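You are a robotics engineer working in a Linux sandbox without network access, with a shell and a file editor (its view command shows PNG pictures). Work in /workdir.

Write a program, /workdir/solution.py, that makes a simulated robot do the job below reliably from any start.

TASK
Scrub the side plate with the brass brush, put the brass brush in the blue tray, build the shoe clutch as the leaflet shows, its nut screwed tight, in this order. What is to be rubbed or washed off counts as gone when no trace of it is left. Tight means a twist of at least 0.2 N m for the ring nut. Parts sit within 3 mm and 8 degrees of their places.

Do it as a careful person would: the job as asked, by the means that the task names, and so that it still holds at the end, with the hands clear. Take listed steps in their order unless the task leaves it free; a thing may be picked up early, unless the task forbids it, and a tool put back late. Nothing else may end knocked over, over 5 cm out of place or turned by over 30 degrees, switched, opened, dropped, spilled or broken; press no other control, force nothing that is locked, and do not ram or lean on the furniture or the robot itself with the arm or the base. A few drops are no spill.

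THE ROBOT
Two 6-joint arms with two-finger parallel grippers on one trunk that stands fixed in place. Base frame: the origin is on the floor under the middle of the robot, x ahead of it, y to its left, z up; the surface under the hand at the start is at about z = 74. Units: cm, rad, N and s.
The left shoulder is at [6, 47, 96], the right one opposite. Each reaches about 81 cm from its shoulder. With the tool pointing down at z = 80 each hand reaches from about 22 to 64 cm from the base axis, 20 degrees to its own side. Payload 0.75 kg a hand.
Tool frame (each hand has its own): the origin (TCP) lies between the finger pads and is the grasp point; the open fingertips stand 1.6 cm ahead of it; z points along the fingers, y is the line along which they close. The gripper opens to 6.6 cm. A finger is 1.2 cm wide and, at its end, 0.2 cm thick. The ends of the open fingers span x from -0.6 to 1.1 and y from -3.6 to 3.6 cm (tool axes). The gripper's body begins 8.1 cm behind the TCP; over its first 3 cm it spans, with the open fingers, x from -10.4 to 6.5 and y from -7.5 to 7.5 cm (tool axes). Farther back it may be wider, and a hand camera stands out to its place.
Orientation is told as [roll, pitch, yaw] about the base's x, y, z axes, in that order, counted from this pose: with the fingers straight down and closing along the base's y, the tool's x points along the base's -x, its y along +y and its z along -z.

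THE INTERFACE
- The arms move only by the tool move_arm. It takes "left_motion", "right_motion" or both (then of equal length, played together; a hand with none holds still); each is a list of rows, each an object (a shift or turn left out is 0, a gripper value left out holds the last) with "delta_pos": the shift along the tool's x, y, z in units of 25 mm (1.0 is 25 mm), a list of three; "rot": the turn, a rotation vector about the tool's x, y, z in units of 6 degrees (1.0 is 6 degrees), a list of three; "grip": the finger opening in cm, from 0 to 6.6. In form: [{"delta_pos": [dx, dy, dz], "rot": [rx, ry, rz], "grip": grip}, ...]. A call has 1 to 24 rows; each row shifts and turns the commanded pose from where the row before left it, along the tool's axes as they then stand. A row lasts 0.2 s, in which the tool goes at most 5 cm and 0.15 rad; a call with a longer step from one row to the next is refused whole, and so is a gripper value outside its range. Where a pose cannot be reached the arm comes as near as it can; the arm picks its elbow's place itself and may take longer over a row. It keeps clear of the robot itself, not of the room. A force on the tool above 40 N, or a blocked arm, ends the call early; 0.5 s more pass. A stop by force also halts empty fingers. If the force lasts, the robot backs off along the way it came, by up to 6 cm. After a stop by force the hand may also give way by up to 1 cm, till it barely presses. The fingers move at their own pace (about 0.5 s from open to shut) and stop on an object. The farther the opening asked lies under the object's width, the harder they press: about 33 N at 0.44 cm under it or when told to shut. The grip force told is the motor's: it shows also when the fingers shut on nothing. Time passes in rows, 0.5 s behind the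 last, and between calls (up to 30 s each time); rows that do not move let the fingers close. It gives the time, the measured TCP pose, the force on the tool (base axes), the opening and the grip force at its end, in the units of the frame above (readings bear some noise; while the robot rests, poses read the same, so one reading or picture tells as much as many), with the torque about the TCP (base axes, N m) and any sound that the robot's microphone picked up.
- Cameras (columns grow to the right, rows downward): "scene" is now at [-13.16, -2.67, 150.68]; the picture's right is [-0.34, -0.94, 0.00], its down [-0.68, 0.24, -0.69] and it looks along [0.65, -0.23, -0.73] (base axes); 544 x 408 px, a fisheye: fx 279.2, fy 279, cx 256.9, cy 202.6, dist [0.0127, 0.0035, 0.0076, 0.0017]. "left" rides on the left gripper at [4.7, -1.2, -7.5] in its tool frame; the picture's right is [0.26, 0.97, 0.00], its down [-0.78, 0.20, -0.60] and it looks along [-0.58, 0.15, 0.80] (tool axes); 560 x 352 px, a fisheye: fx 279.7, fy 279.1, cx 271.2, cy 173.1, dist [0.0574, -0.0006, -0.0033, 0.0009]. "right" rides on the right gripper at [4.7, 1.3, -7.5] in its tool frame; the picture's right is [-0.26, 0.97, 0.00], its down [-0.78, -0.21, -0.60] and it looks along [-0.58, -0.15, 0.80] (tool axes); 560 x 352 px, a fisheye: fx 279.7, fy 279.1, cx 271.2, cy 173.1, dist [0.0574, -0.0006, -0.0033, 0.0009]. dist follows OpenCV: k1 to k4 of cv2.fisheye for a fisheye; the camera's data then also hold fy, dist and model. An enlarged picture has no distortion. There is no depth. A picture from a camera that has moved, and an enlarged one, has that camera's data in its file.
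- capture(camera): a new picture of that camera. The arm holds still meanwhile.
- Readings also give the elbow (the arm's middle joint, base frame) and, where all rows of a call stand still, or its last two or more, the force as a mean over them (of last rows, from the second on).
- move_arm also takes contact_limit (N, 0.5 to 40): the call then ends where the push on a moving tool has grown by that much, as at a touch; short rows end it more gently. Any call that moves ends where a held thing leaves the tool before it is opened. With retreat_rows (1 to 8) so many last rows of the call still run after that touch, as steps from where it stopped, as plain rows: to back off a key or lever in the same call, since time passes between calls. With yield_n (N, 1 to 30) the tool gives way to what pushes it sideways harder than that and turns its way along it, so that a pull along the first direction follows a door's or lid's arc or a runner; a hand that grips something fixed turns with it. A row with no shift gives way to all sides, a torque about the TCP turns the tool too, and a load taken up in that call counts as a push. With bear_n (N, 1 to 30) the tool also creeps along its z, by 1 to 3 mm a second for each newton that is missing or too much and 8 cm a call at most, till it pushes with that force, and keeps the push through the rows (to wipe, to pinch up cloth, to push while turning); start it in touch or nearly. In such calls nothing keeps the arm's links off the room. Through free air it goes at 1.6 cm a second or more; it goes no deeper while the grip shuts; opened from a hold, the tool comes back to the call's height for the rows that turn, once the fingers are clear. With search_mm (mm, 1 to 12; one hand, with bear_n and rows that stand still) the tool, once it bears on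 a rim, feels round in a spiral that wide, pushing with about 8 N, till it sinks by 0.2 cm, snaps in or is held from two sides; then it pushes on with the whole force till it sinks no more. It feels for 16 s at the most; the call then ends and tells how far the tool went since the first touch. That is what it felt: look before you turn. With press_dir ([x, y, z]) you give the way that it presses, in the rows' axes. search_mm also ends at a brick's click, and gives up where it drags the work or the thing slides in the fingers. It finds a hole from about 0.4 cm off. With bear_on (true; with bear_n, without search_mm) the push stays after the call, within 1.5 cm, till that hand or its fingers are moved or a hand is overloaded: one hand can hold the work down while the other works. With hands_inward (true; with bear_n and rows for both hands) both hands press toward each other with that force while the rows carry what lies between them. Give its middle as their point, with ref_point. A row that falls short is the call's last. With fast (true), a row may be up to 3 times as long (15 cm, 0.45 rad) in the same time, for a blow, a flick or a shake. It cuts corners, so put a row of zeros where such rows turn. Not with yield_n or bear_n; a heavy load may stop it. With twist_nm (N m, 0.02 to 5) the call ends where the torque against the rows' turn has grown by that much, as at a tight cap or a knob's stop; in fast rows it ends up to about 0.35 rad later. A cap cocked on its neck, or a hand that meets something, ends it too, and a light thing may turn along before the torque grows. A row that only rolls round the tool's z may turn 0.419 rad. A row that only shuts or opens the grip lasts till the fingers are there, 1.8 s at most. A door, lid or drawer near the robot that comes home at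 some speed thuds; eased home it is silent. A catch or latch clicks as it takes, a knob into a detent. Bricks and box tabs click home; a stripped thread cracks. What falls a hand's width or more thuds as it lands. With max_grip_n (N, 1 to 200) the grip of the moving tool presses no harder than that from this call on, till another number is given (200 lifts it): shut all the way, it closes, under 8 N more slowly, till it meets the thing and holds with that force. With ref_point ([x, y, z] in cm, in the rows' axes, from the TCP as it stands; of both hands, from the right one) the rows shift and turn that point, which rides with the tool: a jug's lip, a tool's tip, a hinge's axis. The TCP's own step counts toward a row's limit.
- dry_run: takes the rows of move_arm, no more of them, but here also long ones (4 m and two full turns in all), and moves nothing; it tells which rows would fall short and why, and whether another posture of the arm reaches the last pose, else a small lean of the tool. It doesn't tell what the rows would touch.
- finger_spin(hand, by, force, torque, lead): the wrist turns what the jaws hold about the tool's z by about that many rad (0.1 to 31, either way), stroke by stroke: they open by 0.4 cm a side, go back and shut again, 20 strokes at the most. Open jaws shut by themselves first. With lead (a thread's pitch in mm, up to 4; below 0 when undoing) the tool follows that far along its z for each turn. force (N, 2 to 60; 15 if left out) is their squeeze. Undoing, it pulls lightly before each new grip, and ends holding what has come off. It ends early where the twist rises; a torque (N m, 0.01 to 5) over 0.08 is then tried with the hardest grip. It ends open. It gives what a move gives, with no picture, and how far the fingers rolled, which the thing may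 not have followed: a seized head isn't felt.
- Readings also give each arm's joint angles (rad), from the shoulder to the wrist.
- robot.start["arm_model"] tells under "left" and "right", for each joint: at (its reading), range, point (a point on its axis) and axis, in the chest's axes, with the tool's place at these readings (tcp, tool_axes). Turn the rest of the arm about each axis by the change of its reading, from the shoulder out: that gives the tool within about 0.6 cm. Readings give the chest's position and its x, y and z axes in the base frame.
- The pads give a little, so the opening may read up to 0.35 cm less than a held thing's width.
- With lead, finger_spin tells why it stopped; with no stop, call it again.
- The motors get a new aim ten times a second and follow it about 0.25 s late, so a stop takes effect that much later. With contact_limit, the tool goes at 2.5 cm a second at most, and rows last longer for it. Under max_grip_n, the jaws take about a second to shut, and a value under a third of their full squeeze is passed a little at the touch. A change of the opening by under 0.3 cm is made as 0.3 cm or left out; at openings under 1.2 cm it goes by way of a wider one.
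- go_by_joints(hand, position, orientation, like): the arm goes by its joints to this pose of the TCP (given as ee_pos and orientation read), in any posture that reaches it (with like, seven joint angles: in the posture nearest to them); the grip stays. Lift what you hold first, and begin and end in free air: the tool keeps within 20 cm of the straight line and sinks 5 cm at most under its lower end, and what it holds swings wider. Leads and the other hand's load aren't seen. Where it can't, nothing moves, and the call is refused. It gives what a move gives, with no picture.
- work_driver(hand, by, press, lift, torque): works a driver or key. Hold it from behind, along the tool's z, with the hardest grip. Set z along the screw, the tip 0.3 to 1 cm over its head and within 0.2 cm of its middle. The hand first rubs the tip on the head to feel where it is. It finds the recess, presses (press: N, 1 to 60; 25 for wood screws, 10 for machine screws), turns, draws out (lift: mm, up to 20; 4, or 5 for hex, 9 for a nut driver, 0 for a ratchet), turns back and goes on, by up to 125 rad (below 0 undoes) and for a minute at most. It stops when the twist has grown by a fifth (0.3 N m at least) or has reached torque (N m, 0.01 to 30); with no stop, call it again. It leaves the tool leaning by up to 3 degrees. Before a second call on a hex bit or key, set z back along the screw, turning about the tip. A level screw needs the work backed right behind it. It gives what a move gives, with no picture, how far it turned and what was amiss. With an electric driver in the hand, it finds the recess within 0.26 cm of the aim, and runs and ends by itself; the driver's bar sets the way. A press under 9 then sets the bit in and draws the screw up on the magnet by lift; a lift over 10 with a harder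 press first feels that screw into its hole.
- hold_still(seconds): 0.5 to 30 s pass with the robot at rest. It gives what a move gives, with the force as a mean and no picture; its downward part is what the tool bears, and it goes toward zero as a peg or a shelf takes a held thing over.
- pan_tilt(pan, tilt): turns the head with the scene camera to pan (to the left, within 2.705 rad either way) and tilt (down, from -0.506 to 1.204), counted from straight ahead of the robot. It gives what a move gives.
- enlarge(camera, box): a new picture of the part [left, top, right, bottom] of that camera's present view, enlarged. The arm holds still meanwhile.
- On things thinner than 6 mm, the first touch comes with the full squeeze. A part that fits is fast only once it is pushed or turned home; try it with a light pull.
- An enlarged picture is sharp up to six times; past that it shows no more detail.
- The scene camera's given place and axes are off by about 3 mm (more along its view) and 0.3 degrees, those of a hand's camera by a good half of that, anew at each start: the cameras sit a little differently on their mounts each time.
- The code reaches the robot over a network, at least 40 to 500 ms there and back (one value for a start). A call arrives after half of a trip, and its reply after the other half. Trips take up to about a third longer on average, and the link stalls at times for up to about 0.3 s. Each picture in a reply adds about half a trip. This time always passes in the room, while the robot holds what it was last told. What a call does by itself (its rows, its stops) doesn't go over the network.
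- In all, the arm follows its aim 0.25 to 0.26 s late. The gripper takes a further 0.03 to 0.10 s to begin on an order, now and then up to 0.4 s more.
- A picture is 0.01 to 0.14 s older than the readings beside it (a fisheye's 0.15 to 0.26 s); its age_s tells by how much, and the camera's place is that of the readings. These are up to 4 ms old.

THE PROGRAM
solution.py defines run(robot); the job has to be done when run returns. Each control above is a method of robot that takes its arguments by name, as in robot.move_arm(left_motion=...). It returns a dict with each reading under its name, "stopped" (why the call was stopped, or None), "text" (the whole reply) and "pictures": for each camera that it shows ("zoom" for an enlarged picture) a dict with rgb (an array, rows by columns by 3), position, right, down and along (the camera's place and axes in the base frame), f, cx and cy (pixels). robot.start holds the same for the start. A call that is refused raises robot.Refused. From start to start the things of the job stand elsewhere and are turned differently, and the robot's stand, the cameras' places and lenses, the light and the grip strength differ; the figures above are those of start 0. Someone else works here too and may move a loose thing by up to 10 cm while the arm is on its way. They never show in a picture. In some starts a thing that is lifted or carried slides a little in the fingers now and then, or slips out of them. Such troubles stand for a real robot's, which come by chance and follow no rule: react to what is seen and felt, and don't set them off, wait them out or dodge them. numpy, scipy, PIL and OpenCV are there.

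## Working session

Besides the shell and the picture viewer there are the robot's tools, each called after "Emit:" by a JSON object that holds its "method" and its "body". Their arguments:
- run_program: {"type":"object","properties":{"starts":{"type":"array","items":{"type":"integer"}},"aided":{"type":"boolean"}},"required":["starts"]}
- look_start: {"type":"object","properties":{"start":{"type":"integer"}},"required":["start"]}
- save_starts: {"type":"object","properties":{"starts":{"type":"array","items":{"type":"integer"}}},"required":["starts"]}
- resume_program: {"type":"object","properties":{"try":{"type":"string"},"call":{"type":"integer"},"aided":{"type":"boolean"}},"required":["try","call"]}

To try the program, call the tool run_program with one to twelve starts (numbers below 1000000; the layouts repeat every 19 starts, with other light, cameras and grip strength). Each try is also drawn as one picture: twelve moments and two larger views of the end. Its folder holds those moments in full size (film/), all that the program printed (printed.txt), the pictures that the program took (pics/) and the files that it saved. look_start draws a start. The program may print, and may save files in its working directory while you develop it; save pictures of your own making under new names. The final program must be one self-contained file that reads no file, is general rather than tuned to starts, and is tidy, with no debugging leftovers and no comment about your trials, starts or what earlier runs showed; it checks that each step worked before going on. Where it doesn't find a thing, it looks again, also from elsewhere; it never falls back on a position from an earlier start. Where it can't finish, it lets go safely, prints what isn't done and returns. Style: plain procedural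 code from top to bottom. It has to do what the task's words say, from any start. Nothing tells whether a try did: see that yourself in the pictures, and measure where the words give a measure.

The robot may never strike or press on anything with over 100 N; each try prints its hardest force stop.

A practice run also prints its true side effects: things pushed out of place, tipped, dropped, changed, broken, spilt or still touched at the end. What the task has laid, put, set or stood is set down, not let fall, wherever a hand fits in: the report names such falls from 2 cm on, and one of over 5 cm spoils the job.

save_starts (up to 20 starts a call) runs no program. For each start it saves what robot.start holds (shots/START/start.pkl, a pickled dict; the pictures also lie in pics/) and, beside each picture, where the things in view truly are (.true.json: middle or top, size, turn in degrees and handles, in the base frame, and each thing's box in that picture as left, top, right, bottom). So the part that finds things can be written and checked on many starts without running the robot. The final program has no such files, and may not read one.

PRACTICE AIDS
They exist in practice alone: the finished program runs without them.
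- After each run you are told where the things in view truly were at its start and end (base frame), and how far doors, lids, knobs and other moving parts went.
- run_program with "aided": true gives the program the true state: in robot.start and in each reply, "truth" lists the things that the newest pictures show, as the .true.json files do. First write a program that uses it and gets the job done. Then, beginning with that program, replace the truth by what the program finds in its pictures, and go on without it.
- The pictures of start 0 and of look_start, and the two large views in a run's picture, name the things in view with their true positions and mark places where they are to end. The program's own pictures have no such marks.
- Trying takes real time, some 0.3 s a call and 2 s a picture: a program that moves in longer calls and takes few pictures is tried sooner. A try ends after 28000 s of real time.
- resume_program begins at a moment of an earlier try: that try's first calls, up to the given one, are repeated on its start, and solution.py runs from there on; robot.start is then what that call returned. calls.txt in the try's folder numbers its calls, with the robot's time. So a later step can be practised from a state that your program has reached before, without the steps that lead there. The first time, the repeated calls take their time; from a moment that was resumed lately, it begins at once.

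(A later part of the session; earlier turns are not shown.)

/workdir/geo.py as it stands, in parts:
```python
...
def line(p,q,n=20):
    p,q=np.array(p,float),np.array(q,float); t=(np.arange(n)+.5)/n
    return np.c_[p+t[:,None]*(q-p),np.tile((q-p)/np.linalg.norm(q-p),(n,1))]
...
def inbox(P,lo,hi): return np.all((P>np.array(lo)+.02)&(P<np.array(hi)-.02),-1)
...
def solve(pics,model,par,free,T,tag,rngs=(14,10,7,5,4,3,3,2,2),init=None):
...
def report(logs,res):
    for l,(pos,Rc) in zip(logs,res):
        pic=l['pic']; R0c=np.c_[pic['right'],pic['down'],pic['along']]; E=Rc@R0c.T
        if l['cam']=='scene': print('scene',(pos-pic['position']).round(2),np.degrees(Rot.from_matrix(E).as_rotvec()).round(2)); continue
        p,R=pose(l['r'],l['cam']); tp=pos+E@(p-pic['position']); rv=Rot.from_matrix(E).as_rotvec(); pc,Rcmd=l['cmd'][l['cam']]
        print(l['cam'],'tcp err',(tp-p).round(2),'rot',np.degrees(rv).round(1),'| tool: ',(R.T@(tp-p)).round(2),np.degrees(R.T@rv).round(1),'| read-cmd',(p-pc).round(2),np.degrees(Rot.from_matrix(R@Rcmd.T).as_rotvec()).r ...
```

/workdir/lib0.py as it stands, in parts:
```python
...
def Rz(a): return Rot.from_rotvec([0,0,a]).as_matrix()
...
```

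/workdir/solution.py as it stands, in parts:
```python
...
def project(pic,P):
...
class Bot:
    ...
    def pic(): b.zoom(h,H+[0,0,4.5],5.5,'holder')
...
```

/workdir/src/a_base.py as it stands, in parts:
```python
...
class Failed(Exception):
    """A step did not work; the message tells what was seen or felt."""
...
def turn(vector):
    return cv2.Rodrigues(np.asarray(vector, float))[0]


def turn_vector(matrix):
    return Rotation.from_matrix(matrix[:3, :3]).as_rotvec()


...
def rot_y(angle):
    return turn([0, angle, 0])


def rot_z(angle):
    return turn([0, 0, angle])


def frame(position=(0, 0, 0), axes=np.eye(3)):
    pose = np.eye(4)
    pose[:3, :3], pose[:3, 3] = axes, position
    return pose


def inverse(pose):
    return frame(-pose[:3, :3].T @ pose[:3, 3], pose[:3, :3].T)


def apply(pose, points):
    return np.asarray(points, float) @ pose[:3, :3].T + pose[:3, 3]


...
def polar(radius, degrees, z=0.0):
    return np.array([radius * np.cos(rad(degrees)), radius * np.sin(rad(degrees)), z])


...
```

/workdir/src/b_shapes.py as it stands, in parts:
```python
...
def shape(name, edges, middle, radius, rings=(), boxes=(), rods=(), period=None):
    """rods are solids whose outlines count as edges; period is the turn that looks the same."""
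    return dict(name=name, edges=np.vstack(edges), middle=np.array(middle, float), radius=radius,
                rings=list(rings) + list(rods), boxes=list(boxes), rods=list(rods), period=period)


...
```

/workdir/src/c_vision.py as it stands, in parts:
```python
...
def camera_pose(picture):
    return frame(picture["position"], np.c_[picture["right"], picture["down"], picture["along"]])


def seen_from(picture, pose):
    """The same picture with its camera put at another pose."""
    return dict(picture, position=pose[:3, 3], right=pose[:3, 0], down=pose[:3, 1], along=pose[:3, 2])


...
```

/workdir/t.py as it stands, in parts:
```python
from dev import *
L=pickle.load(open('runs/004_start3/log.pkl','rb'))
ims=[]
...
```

View /workdir/v/a.png

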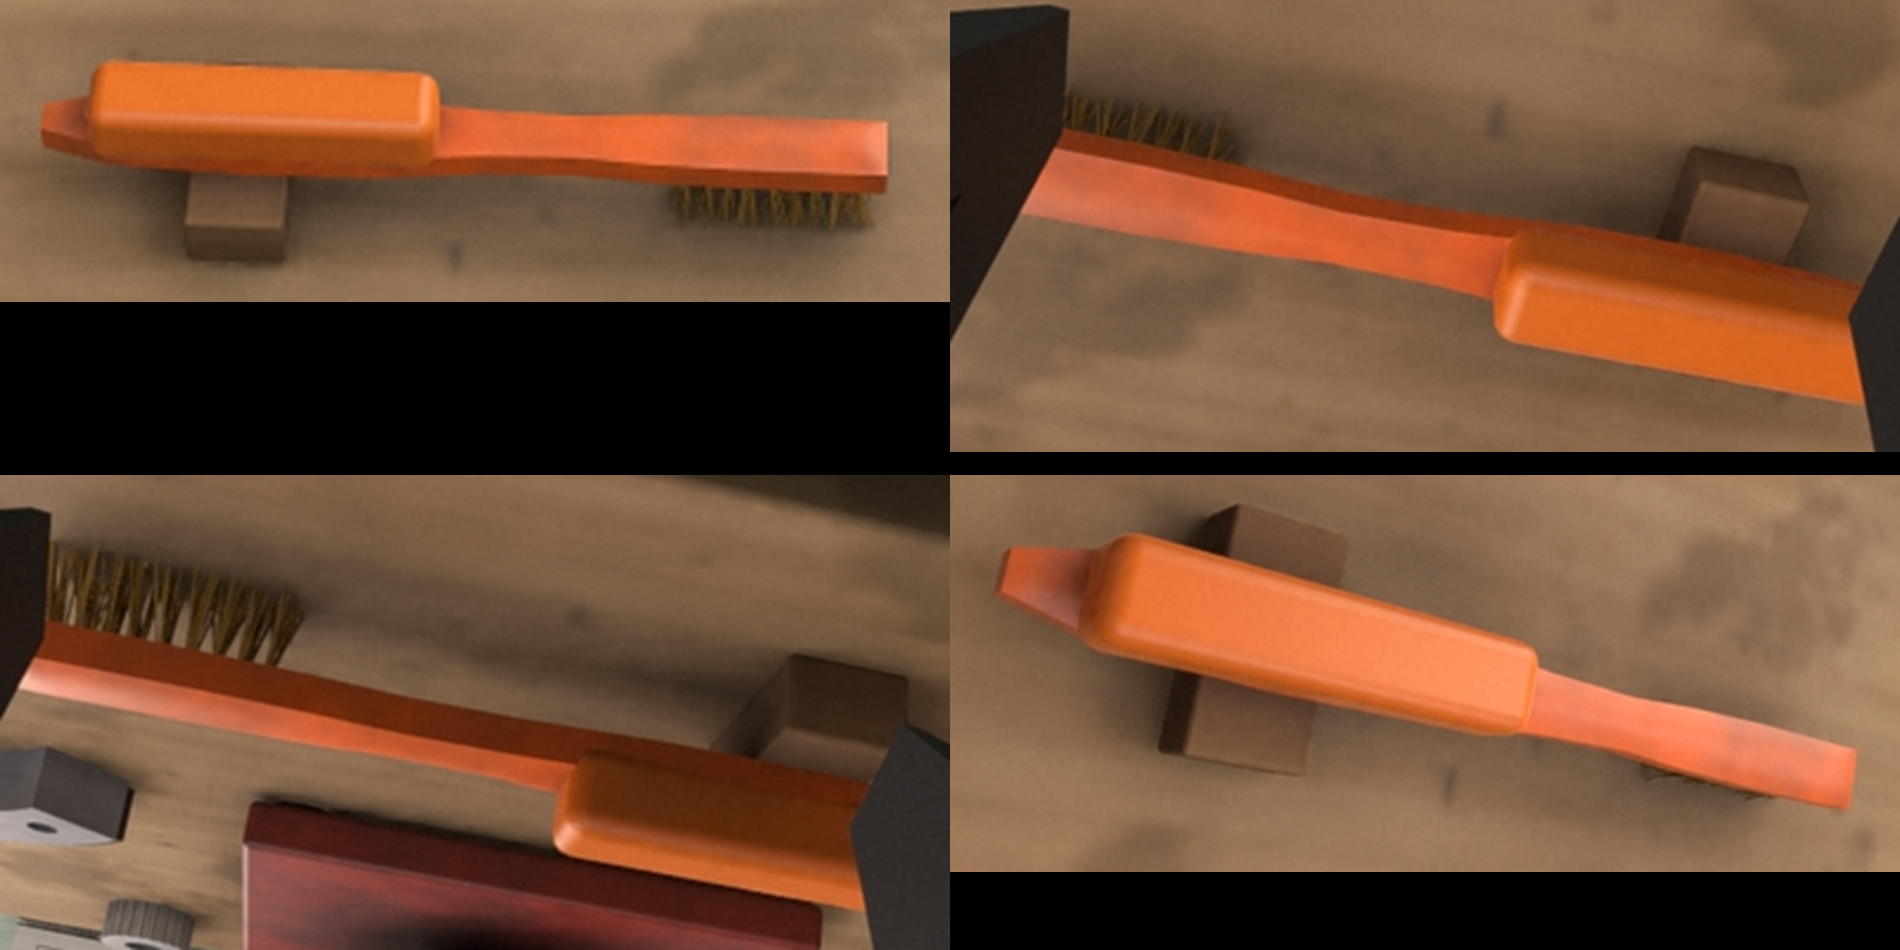

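```bash
cd /workdir; cat > g_brush.py <<'E'
from geo import *
L=pickle.load(open('runs/004_start3/log.pkl','rb'))
XS=[-8.5,-7.0,-4.0,-0.5,1.5,4.2,8.5]
def brush(p,eye):
    g=type('g',(),p); E=[]; W=[p['w%d'%i] for i in range(7)]
    for z in (g.z0,g.z1):
        for s in (-1,1):
            for i in range(6):
                if z==g.z1 and i in (1,2): continue
                E.append(line([XS[i],s*W[i],z],[XS[i+1],s*W[i+1],z],10))
        E+=[line([8.5,-W[6],z],[8.5,W[6],z],8),line([-8.5,-W[0],z],[-8.5,W[0],z],6)]
    zt=g.zt-.07; w=g.wb-.07
    for s in (-1,1):
        E.append(line([g.x0+.3,s*w,zt],[g.x1-.3,s*w,zt],30))
        E.append(line([8.5,s*W[6],g.z0],[8.5,s*W[6],g.z1],4))
    E+=[line([g.x0+.07,-.5,zt],[g.x0+.07,.5,zt],8),line([g.x1-.07,-.5,zt],[g.x1-.07,.5,zt],8)]
    def solid(P):
        return inbox(P,[g.x0+.1,-w,g.z1],[g.x1-.1,w,zt])|((np.abs(P[...,1])<np.interp(P[...,0],XS,W)-.02)&(np.abs(P[...,0])<8.48)&(P[...,2]>g.z0+.01)&(P[...,2]<g.z1-.01))
    return np.vstack(E),solid
par=dict(z0=1.2,z1=1.8,zt=3.2,wb=.8,x0=-7.45,x1=-.5,w0=.4,w1=.72,w2=.8,w3=.66,w4=.52,w5=.65,w6=.65)
logs=[l for l in L if l['tag']=='brush']
par,X,res=solve([l['pic'] for l in logs],brush,par,[k for k in par if k not in ('zt',)],(np.array([37.3,6,75.2]),Rz(np.radians(-90))),'b',rngs=(10,7,5,4,3,2,2)); report(logs,res)
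E
python3 g_brush.py; python3 - <<'E'
import cv2,numpy as np
ims=[cv2.imread(f'/workdir/v/b{i}.png') for i in range(5)]
W=np.vstack([np.hstack([ims[0][380:720,80:1000],ims[1][380:720,80:1000]]),np.hstack([ims[2][380:720,80:1000],ims[3][360:700,80:1000]]),np.hstack([np.rot90(ims[4][60:980,400:740]),np.zeros((340,920,3),np.uint8)])])
cv2.imwrite('/workdir/v/a.png',W)
E
```

```text
{'z0': 1.341, 'z1': 2.037, 'zt': 3.2, 'wb': 0.785, 'x0': -7.38, 'x1': -0.577, 'w0': 0.307, 'w1': 0.681, 'w2': 0.803, 'w3': 0.603, 'w4': 0.486, 'w5': 0.616, 'w6': 0.665} med 0.2123119946577869
scene [ 4.28 -0.31  2.48] [ 0.03  3.28 -0.15]
left tcp err [0.51 0.88 0.5 ] rot [-1.3  1.4 -4.3] | tool:  [-0.53  0.87 -0.5 ] [1.3 1.4 4.3] | read-cmd [0.41 0.42 0.17] [ 0.1 -0.2  1.2] q [-1.   0.6  1.4  0.   1.2 -1.1]
left tcp err [ 0.22  1.41 -1.87] rot [-3.8 -0.3 -1.4] | tool:  [-1.14  1.4   1.51] [ 2.6 -0.3  3.1] | read-cmd [0.44 0.25 0.21] [ 0.1 -0.2  0.9] q [-0.8  1.1  0.4 -0.4  2.  -0.9]
left tcp err [-0.69 -0.29  0.75] rot [ 0.7  0.  -4.6] | tool:  [ 0.13 -0.29 -1.01] [2.1 0.1 4.2] | read-cmd [0.63 0.09 0.46] [-0.5 -0.6  1. ] q [-1.4  0.6  1.7  0.8  0.9 -1.9]
left tcp err [-0.12 -0.11  0.17] rot [ 3.1 -3.4 -2.6] | tool:  [-0.11 -0.12 -0.17] [-3.4  3.1  2.6] | read-cmd [0.21 0.43 0.3 ] [ 0.1 -0.1  0.9] q [-0.9  0.5  1.6  0.   1.1  0.7]
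```

View /workdir/v/a.png

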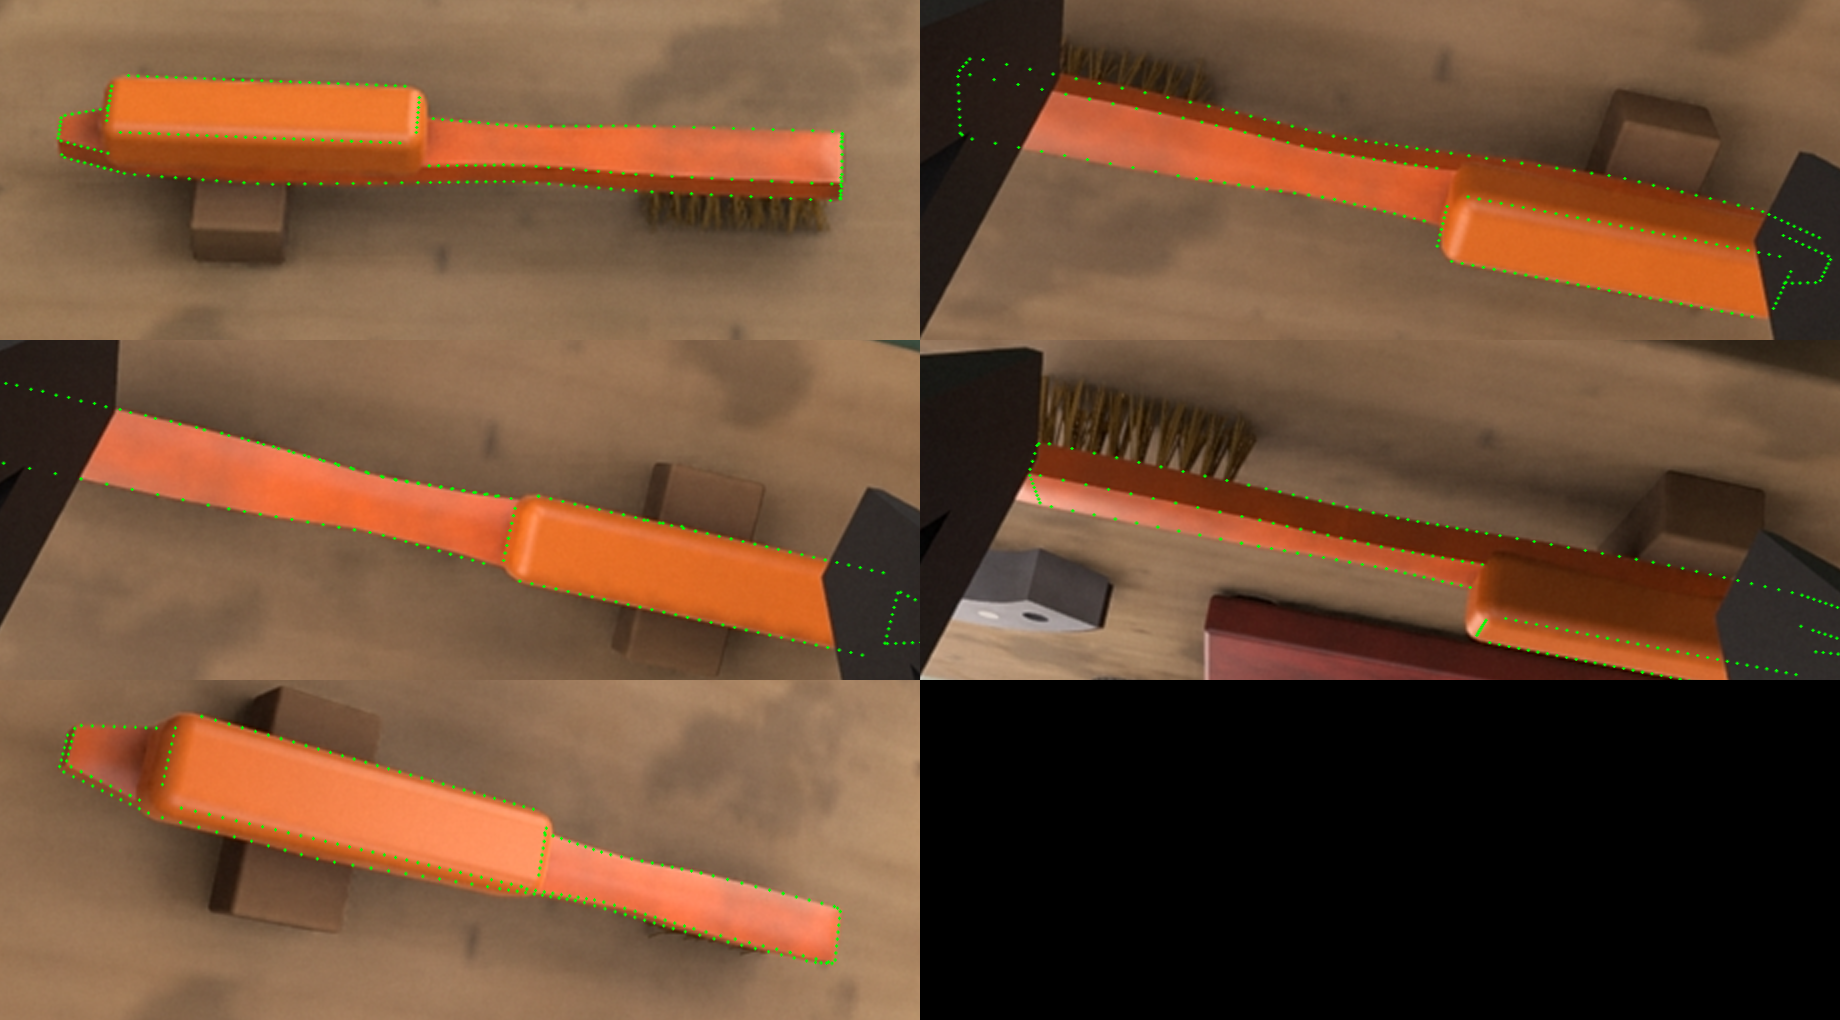

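```bash
cd /workdir; cat > t.py <<'E'
from dev import *
import json
s=pickle.load(open('shots/0/start.pkl','rb'))
am=s['arm_model']['left']
for k,v in am.items(): print(k, v if k!='joints' else '')
for j in am.get('joints',[]): print(j)
for i in (0,5,6,15,9):
    T=json.load(open(f'shots/{i}/pics/000_scene.true.json'))['things']
    print(i)
    for t in T:
        if not any(w in t['name'] for w in ('clutch shoe','brush','nut','drum')): print('  ',{k:v for k,v in t.items() if k!='box'})
print({k:(v if k!='rgb' else 0) for k,v in s['pictures']['left'].items()})
L=pickle.load(open('runs/005_start2/log.pkl','rb'))
print({k:(v if k!='rgb' else v.shape) for k,v in L[-1]['pic'].items()}); print(L[-1]['r']['text'])
E
python3 t.py; tail -5 runs/005_start2/calls.txt | cut -c1-300
```

```text
at [0.69569, 0.07505, 0.0, 1.54706, 0.00052, 1.53484, 0.69167]
range [[-3.05433, 3.05433], [-1.81514, 1.22173], [0.0, 0.0], [0.03491, 3.10669], [-3.05433, 3.05433], [-1.8326, 2.19911], [-3.05433, 3.05433]]
point [[6.0, 47.0, -4.81], [6.0, 47.0, 0.0], [6.0, 47.0, 0.0], [12.28, 41.75, 29.47], [27.62, 28.95, 28.44], [35.28, 22.55, 27.93], [35.15, 22.65, 17.46]]
axis [[0.0, 0.0, -1.0], [0.6409, 0.7676, 0.0], [0.0, 0.0, 0.0], [0.6409, 0.7676, 0.0], [-0.7666, 0.6401, 0.0513], [0.6409, 0.7676, -0.0005], [0.0121, -0.0094, 0.9999]]
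slides [False, False, False, False, False, False, False]
tcp [35.05, 22.74, 7.96]
tool_axes [[-0.9999, 0.0032, 0.0113], [0.0033, 1.0, 0.0093], [-0.0113, 0.0094, -0.9999]]
0
   {'name': 'side plate', 'centre': [38.0, 17.6, 76.7], 'size': [9.6, 9.5, 0.2], 'yaw': -90.0, 'tilt': 0, 'foot_top_z': [76.6, 76.8]}
   {'name': 'tin', 'top': [53.1, 25.2, 75.6], 'size': [6.2, 19.9], 'yaw': -90.0}
   {'name': 'shoe clutch board', 'centre': [47.8, 3.0, 75.4], 'size': [52.0, 32.0, 2.8], 'yaw': -90.0, 'tilt': 0, 'foot_top_z': [74.0, 76.8]}
   {'name': 'blue tray', 'centre': [53.1, 25.2, 76.1], 'size': [6.8, 20.5, 1.8], 'yaw': -90.0, 'tilt': 0, 'foot_top_z': [75.2, 77.0]}
   {'name': 'drive plate on its holder', 'centre': [53.3, 3.0, 80.1], 'size': [14.0, 14.0, 9.8], 'yaw': -90.0, 'tilt': 0, 'foot_top_z': [75.2, 85.0]}
5
   {'name': 'side plate', 'centre': [33.0, 12.6, 76.7], 'size': [9.6, 9.5, 0.2], 'yaw': -90.0, 'tilt': 0, 'foot_top_z': [76.6, 76.8]}
   {'name': 'tin', 'top': [48.1, 20.2, 75.6], 'size': [6.2, 19.9], 'yaw': -90.0}
   {'name': 'blue tray', 'centre': [48.1, 20.2, 76.1], 'size': [6.8, 20.5, 1.8], 'yaw': -90.0, 'tilt': 0, 'foot_top_z': [75.2, 77.0]}
   {'name': 'shoe clutch board', 'centre': [42.8, -2.0, 75.4], 'size': [52.0, 32.0, 2.8], 'yaw': -90.0, 'tilt': 0, 'foot_top_z': [74.0, 76.8]}
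   {'name': 'drive plate on its holder', 'centre': [48.3, -2.0, 80.1], 'size': [14.0, 14.0, 9.8], 'yaw': -90.0, 'tilt': 0, 'foot_top_z': [75.2, 85.0]}
6
   {'name': 'side plate', 'centre': [43.0, 7.6, 76.7], 'size': [9.6, 9.5, 0.2], 'yaw': -90.0, 'tilt': 0, 'foot_top_z': [76.6, 76.8]}
   {'name': 'tin', 'top': [58.1, 15.2, 75.6], 'size': [6.2, 19.9], 'yaw': -90.0}
   {'name': 'shoe clutch board', 'centre': [52.8, -7.0, 75.4], 'size': [52.0, 32.0, 2.8], 'yaw': -90.0, 'tilt': 0, 'foot_top_z': [74.0, 76.8]}
   {'name': 'blue tray', 'centre': [58.1, 15.2, 76.1], 'size': [6.8, 20.5, 1.8], 'yaw': -90.0, 'tilt': 0, 'foot_top_z': [75.2, 77.0]}
   {'name': 'drive plate on its holder', 'centre': [58.3, -7.0, 80.1], 'size': [14.0, 14.0, 9.8], 'yaw': -90.0, 'tilt': 0, 'foot_top_z': [75.2, 85.0]}
15
   {'name': 'side plate', 'centre': [43.0, 27.6, 76.7], 'size': [9.6, 9.5, 0.2], 'yaw': -90.0, 'tilt': 0, 'foot_top_z': [76.6, 76.8]}
   {'name': 'tin', 'top': [58.1, 35.2, 75.6], 'size': [6.2, 19.9], 'yaw': -90.0}
   {'name': 'blue tray', 'centre': [58.1, 35.2, 76.1], 'size': [6.8, 20.5, 1.8], 'yaw': -90.0, 'tilt': 0, 'foot_top_z': [75.2, 77.0]}
   {'name': 'shoe clutch board', 'centre': [52.8, 13.0, 75.4], 'size': [52.0, 32.0, 2.8], 'yaw': -90.0, 'tilt': 0, 'foot_top_z': [74.0, 76.8]}
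   {'name': 'drive plate on its holder', 'centre': [58.3, 13.0, 80.1], 'size': [14.0, 14.0, 9.8], 'yaw': -90.0, 'tilt': 0, 'foot_top_z': [75.2, 85.0]}
9
   {'name': 'side plate', 'centre': [38.0, 7.6, 76.7], 'size': [9.6, 9.5, 0.2], 'yaw': -90.0, 'tilt': 0, 'foot_top_z': [76.6, 76.8]}
   {'name': 'tin', 'top': [54.5, 15.9, 75.6], 'size': [6.2, 19.9], 'yaw': -88.0}
   {'name': 'shoe clutch board', 'centre': [47.8, -7.0, 75.4], 'size': [52.0, 32.0, 2.8], 'yaw': -90.0, 'tilt': 0, 'foot_top_z': [74.0, 76.8]}
   {'name': 'drive plate on its holder', 'centre': [53.3, -7.0, 80.1], 'size': [14.0, 14.0, 9.8], 'yaw': -90.0, 'tilt': 0, 'foot_top_z': [75.2, 85.0]}
   {'name': 'blue tray', 'centre': [54.5, 15.9, 76.1], 'size': [6.8, 20.5, 1.8], 'yaw': -88.0, 'tilt': 0, 'foot_top_z': [75.2, 77.0]}
{'position': array([ 30.4 ,  21.44, 111.54]), 'right': array([-0.25,  0.97,  0.01]), 'down': array([0.78, 0.2 , 0.59]), 'along': array([ 0.57,  0.16, -0.81]), 'f': 279.7, 'cx': 271.2, 'cy': 173.1, 'fy': 279.1, 'dist': array([ 0.06, -0.  , -0.  ,  0.  ]), 'model': 'fisheye', 'age_s': 0.225, 'rgb': 0}
{'position': array([44.7 ,  9.43, 90.08]), 'right': array([ 0.49,  0.86, -0.11]), 'down': array([ 0.47, -0.15,  0.87]), 'along': array([ 0.74, -0.48, -0.48]), 'f': 648.8, 'cx': 289.4, 'cy': 477.6, 'age_s': 0.188, 'rgb': (560, 560, 3)}
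t: 129.8
left_ee_pos: [50.98, 5.21, 85.3]
left_orientation: [-0.005, -0.443, -0.747]
left_contact_force: [-9.8, 9.4, 2.5]
left_mean force: [-9.94, 9.61, 2.21]
left_torque: [0.11, 0.26, -0.02]
left_grip_width: 4.48
left_grip_force: 0.1
left_joint angles: [0.747, 0.747, 0.0, 1.185, 0.009, 0.766, -0.007]
left_elbow: [24.19, 30.2, 114.02]
right_ee_pos: [29.82, -39.98, 99.77]
right_orientation: [0.014, -0.007, 0.295]
right_contact_force: [0.2, 1.1, 0.6]
right_mean force: [0.29, 0.2, -0.14]
right_torque: [0.0, 0.0, 0.0]
right_grip_width: 6.61
right_grip_force: 0.0
right_joint angles: [0.276, -0.347, 0.0, 2.136, 0.014, 1.346, -0.024]
right_elbow: [1.6, -48.3, 126.2]
chest position: [0.01, -0.01, 96.0]
chest axes: [[1.0, 0.0, 0.0], [0.0, 1.0, 0.0], [0.0, 0.0, 1.0]]
head pan, tilt: [0.201, 0.852]
105 125.0 s move_arm
106 126.3 s move_arm
107 127.9 s move_arm
108 129.8 s hold_still
109 130.1 s enlarge
```

```bash
cd /workdir; cat > src/d_arm.py <<'E'
# ---------------------------------------------------------------- the arms
# An arm has three poses: the one sent, the one read, and the true one. Friction keeps each joint's
# reading within a band around what was sent; the hand camera tells how the true pose lies from it.

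SHOULDERS = {"left": np.array([6.0, 47.0, 96.0]), "right": np.array([6.0, -47.0, 96.0])}
UPPER_ARM, FOREARM, WRIST_TO_TCP = 30.594, 30.0, 20.0
JOINT_LOW = np.array([-2.5, -1.0, 0.25, -2.3, 0.25, -3.02])
JOINT_HIGH = np.array([2.5, 1.41, 2.7, 2.3, 2.17, 3.02])
BAND_LOW = np.array([-3, -8, -15, -8, -3, -2]) / 1000
BAND_HIGH = np.array([6, 29, 12, 5, 15, 12]) / 1000
OPEN = 6.6
arms = {}


def joints_for(hand, poses):
    """The six joint angles for a pose or a stack of poses; the elbow is straight beyond reach."""
    wrist = poses[..., :3, 3] - WRIST_TO_TCP * poses[..., :3, 2] - SHOULDERS[hand]
    x, y, z = np.moveaxis(wrist, -1, 0)
    waist = np.arctan2(y, x)
    elbow = np.arccos(np.clip((x * x + y * y + z * z - UPPER_ARM ** 2 - FOREARM ** 2) / (2 * UPPER_ARM * FOREARM), -1, 1))
    shoulder = np.arctan2(np.hypot(x, y), z) - np.arctan2(FOREARM * np.sin(elbow), UPPER_ARM + FOREARM * np.cos(elbow))
    slope = shoulder + elbow
    along = np.stack([np.sin(slope) * np.cos(waist), np.sin(slope) * np.sin(waist), np.cos(slope)], -1)
    side = np.stack([-np.sin(waist), np.cos(waist), 0 * waist], -1)
    m = np.stack([np.cross(side, along), side, along], -2) @ poses[..., :3, :3]
    return np.stack([waist, shoulder, elbow, np.arctan2(m[..., 1, 2], m[..., 0, 2]),
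                     np.arccos(np.clip(m[..., 2, 2], -1, 1)), np.arctan2(m[..., 2, 1], -m[..., 2, 0])], -1)


def pose_for(hand, joints):
    waist, shoulder, elbow, roll, pitch, spin = joints
    upper = rot_z(waist) @ rot_y(shoulder)
    lower = upper @ rot_y(elbow)
    axes = lower @ rot_z(roll) @ rot_y(pitch) @ rot_z(spin)
    return frame(SHOULDERS[hand] + UPPER_ARM * upper[:, 2] + FOREARM * lower[:, 2] + WRIST_TO_TCP * axes[:, 2], axes)


def as_read(hand, poses):
    """What the arm reads when its tool truly is at these poses."""
    read = np.array(poses)
    read[..., :3, :3] = arms[hand]["twist"].T @ read[..., :3, :3]
    read[..., :3, 3] -= arms[hand]["offset"]
    return read


def as_true(hand, read):
    return frame(read[:3, 3] + arms[hand]["offset"], arms[hand]["twist"] @ read[:3, :3])


def tool_pose(hand):
    return as_true(hand, arms[hand]["read"])


def correct_hand(hand, true_pose):
    read = arms[hand]["read"]
    arms[hand].update(offset=true_pose[:3, 3] - read[:3, 3], twist=true_pose[:3, :3] @ read[:3, :3].T)


def joint_room(hand, poses):
    """How far (rad) the tightest joint is from its limit at these true poses; below zero beyond it."""
    joints = joints_for(hand, as_read(hand, poses))
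    return (np.minimum(joints - JOINT_LOW, JOINT_HIGH - joints) * [1, 2.5, 1, 1, 1, 1]).min(-1)


def take_readings(reply):
    for hand, arm in arms.items():
        axes = Rotation.from_euler("xyz", reply[hand + "_orientation"]).as_matrix() @ TOOL_DOWN
        arm.update(read=frame(reply[hand + "_ee_pos"], axes), width=reply[hand + "_grip_width"])
    return reply


def wake_arms(robot):
    for hand in HANDS:
        arms[hand] = dict(twist=np.eye(3), offset=np.zeros(3), low=BAND_LOW.copy(), high=BAND_HIGH.copy(), holds=None)
    take_readings(robot.start)
    for hand, arm in arms.items():
        picture = robot.start["pictures"].get(hand) or robot.capture(camera=hand)["pictures"][hand]
        mount = inverse(arm["read"]) @ camera_pose(picture)
        arm.update(sent=arm["read"], lens=picture, mount=mount)


def between(start, end, share):
    step = turn_vector(inverse(start) @ end)
    return frame(start[:3, 3] + share * (end[:3, 3] - start[:3, 3]), start[:3, :3] @ turn(share * step))


def rows_between(start, end, stride=4.5, swing=0.14):
    step = inverse(start) @ end
    return int(max(1, np.ceil(norm(step[:3, 3]) / stride), np.ceil(norm(turn_vector(step)) / swing)))


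def send(robot, hand, waypoints, **options):
    """Play waypoints (pose, opening or None) as rows. Gives whether all of them were played."""
    arm, rows = arms[hand], []
    last = arm["sent"]
    for pose, opening in waypoints:
        count, start = rows_between(last, pose, 4.9, 0.148), last
        for k in range(1, count + 1):
            here = between(start, pose, k / count)
            step, last = inverse(last) @ here, here
            row = dict(delta_pos=(step[:3, 3] / 2.5).tolist(), rot=(turn_vector(step) / rad(6)).tolist())
            rows.append((row if opening is None else dict(row, grip=float(np.clip(opening, 0, OPEN))), here))
    for part in np.array_split(np.arange(len(rows)), -(-len(rows) // 24)):
        reply = take_readings(robot.move_arm(**{hand + "_motion": [rows[k][0] for k in part]}, **options))
        if reply["stopped"] or "out of reach" in reply["text"]:
            arm["sent"] = arm["read"]
            return False
        arm["sent"] = rows[part[-1]][1]
    return True


def follow(robot, hand, path, opening=None, **options):
    """Lead the tool through true poses, sending each joint ahead by its friction."""
    arm = arms[hand]
    before = joints_for(hand, arm["read"])
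    lag, last, way, waypoints = before - joints_for(hand, arm["sent"]), before, np.zeros(6), []
    for joints in joints_for(hand, as_read(hand, np.array(path))):
        moves = np.abs(joints - last) > 0.0004
        way = np.where(moves, np.sign(joints - last), way)
        new_lag = np.where(way > 0, arm["low"], np.where(way < 0, arm["high"], lag))
        if not waypoints and np.abs(new_lag - lag).max() > 0.008:
            waypoints.append((pose_for(hand, last - new_lag), opening))
        lag, last = new_lag, np.where(moves, joints, last)
        waypoints.append((pose_for(hand, last - lag), opening))
    return send(robot, hand, waypoints, **options) and (way, before)


def move(robot, hand, path, opening=None):
    """Follow a path through free air and learn from where the joints come to rest."""
    arm = arms[hand]
    played = follow(robot, hand, path, opening)
    if not played:
        raise Failed(f"the {hand} arm was stopped on its way")
    way = played[0]
    lag = joints_for(hand, arm["read"]) - joints_for(hand, arm["sent"])
    width = BAND_HIGH - BAND_LOW
    low, high = np.where(way > 0, lag, arm["low"]), np.where(way < 0, lag, arm["high"])
    arm["low"] = np.where(way < 0, np.clip(low, high - 1.2 * width, high - 0.5 * width), low)
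    arm["high"] = np.where(way > 0, np.clip(high, low + 0.5 * width, low + 1.2 * width), high)


def straight(start, end, stride=1.5):
    """Poses along a straight line, slowing toward its end."""
    count = rows_between(start, end, stride, 0.08)
    return [between(start, end, 1 - (1 - k / count) ** 1.3) for k in range(1, count + 1)]


def by_joints(hand, start, end):
    """Poses along the even turning of all joints, easing out at the end."""
    first, last = joints_for(hand, as_read(hand, np.array([start, end])))
    shares = np.linspace(0, 1, 40)
    poses = [pose_for(hand, first + share * (last - first)) for share in shares]
    steps = [inverse(a) @ b for a, b in zip(poses, poses[1:])]
    rows = np.r_[0, np.cumsum([max(norm(s[:3, 3]) / 4.2, norm(turn_vector(s)) / 0.135, 1e-4) for s in steps])]
    marks = np.linspace(0, rows[-1], int(rows[-1]) + 2)
    marks = np.r_[marks[1:-1], 0.25 * marks[-2] + 0.75 * marks[-1], marks[-1]]
    return [as_true(hand, pose_for(hand, first + share * (last - first))) for share in np.interp(marks, rows, shares)]


def zoom(robot, camera, lens, point, radius):
    """An enlarged picture of what lies within radius of a point; lens is the camera's whole view."""
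    height, width = lens["rgb"].shape[:2]
    half = np.clip(radius * lens["f"] / norm(point - lens["position"]), 45, height / 2)
    u, v = np.clip(project(lens, point), half, [width - half, height - half])
    box = [int(u - half), int(v - half), int(u + half), int(v + half)]
    return seen_from(robot.enlarge(camera=camera, box=box)["pictures"]["zoom"], camera_pose(lens))


def hand_zoom(robot, hand, point, radius):
    arm = arms[hand]
    return zoom(robot, hand, seen_from(arm["lens"], tool_pose(hand) @ arm["mount"]), point, radius)


def tool_axes(heading, pitch, flipped=False):
    """Fingers down, then swung out along heading by pitch; the camera faces back unless flipped."""
    return rot_z(heading) @ rot_y(-pitch) @ TOOL_DOWN @ rot_z(np.pi * flipped)


def bearing(hand, point):
    return np.arctan2(point[1] - SHOULDERS[hand][1], point[0] - SHOULDERS[hand][0])


def park_pose(hand):
    point = np.array([28.0, 44.0 if hand == "left" else -44.0, 98.0])
    return frame(point, tool_axes(bearing(hand, point), 0))


E
cat > build.py <<'E'
import glob,sys
src=''.join(open(f).read() for f in sorted(glob.glob('/workdir/src/[a-y]_*.py')))
for f in sys.argv[1:]: src+='\n'+open(f).read()
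open('/workdir/solution.py','w').write(src.rstrip()+'\n')
print(len(src.split('\n')),'lines')
E
cat > explore4.py <<'E'
import pickle
def run(robot):
    log=[]; wake_arms(robot)
    def keep(tag,pic,hand=None,**k):
        log.append(dict(tag=tag,pic={a:b for a,b in pic.items() if isinstance(a,str)},hand=hand,arm={a:np.copy(b) for a,b in arms[hand].items() if a not in('lens','holds')} if hand else None,**k))
    try:
        for hand in HANDS: move(robot,hand,by_joints(hand,tool_pose(hand),park_pose(hand)))
        robot.pan_tilt(pan=0.03,tilt=0.9)
        r=robot.capture(camera='scene'); lens=r['pictures']['scene']; truth=r['truth']; keep('lens',lens,truth=truth)
        keep('over',zoom(robot,'scene',lens,np.array([44,2,75.]),42))
        rng=np.random.default_rng(1)
        for t in truth:
            if 'centre' in t and any(w in t['name'] for w in ('shoe','drum','nut','brush','holder','side plate','tray')) and 'board' not in t['name'] and 'goal' not in t['name']:
                keep(t['name'],zoom(robot,'scene',lens,np.array(t['centre'])+rng.normal(0,1,3),10),truth=t)
        H=np.array([t['centre'] for t in truth if 'holder' in t['name']][0]); H[2]=BOARD_Z
        for hand in HANDS:
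            b=bearing(hand,H)
            for back in np.arange(4,30):
                T=frame(H+[0,0,14]-back*polar(1,np.degrees(b)),tool_axes(b,rad(25)))
                if joint_room(hand,T)>0.2: break
            move(robot,hand,by_joints(hand,tool_pose(hand),T))
            for w in (6.6,3.0):
                if w<6: send(robot,hand,[(arms[hand]['sent'],w)])
                keep('fingers',hand_zoom(robot,hand,apply(tool_pose(hand),[0,0,0]),5.0),hand,H=H)
            move(robot,hand,by_joints(hand,tool_pose(hand),park_pose(hand)),OPEN)
    finally:
        pickle.dump(log,open('log.pkl','wb'))
E
python3 build.py explore4.py; cat > t.py <<'E'
from dev import *
s=pickle.load(open('shots/15/start.pkl','rb'))
class R: start=s
wake_arms(R)
for h in HANDS:
    q=joints_for(h,arms[h]['read']); print(q,s[h+'_joint angles'],np.abs(pose_for(h,q)-arms[h]['read']).max(), joints_for(h,park_pose(h)),len(by_joints(h,tool_pose(h),park_pose(h))))
    print(repr(arms[h]['mount'].round(6).tolist()), arms[h]['mount'][:3,:3].T@arms[h]['mount'][:3,:3]-np.eye(3))
E
python3 t.py
```

```text
581 lines
[-0.37  0.12  1.6  -0.    1.44 -0.37] [0.367, -0.079, 0.0, 1.798, 0.002, 1.436, 0.365] 1.204875360807786e-16 [-0.14 -0.22  2.06  0.    1.31 -0.  ] 5
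[[0.254843, -0.775891, -0.576967, 4.690507], [0.967, 0.205587, 0.15059, -1.269933], [0.001826, -0.596236, 0.802743, -7.519396], [0.0, 0.0, 0.0, 1.0]] [[ 0. -0.  0.]
 [-0. -0. -0.]
 [ 0. -0. -0.]]
[-0.45  0.27  1.62  0.    1.29 -0.45] [-0.454, 0.072, 0.0, 1.81, 0.0, 1.288, -0.452] 3.3306690738754696e-16 [ 0.14 -0.22  2.06  0.    1.31  0.  ] 7
[[-0.256117, -0.776111, -0.576303, 4.645967], [0.966633, -0.204989, -0.153372, 1.227139], [0.00085, -0.596399, 0.802619, -7.536499], [0.0, 0.0, 0.0, 1.0]] [[-0.  0.  0.]
 [ 0.  0.  0.]
 [ 0.  0. -0.]]
```

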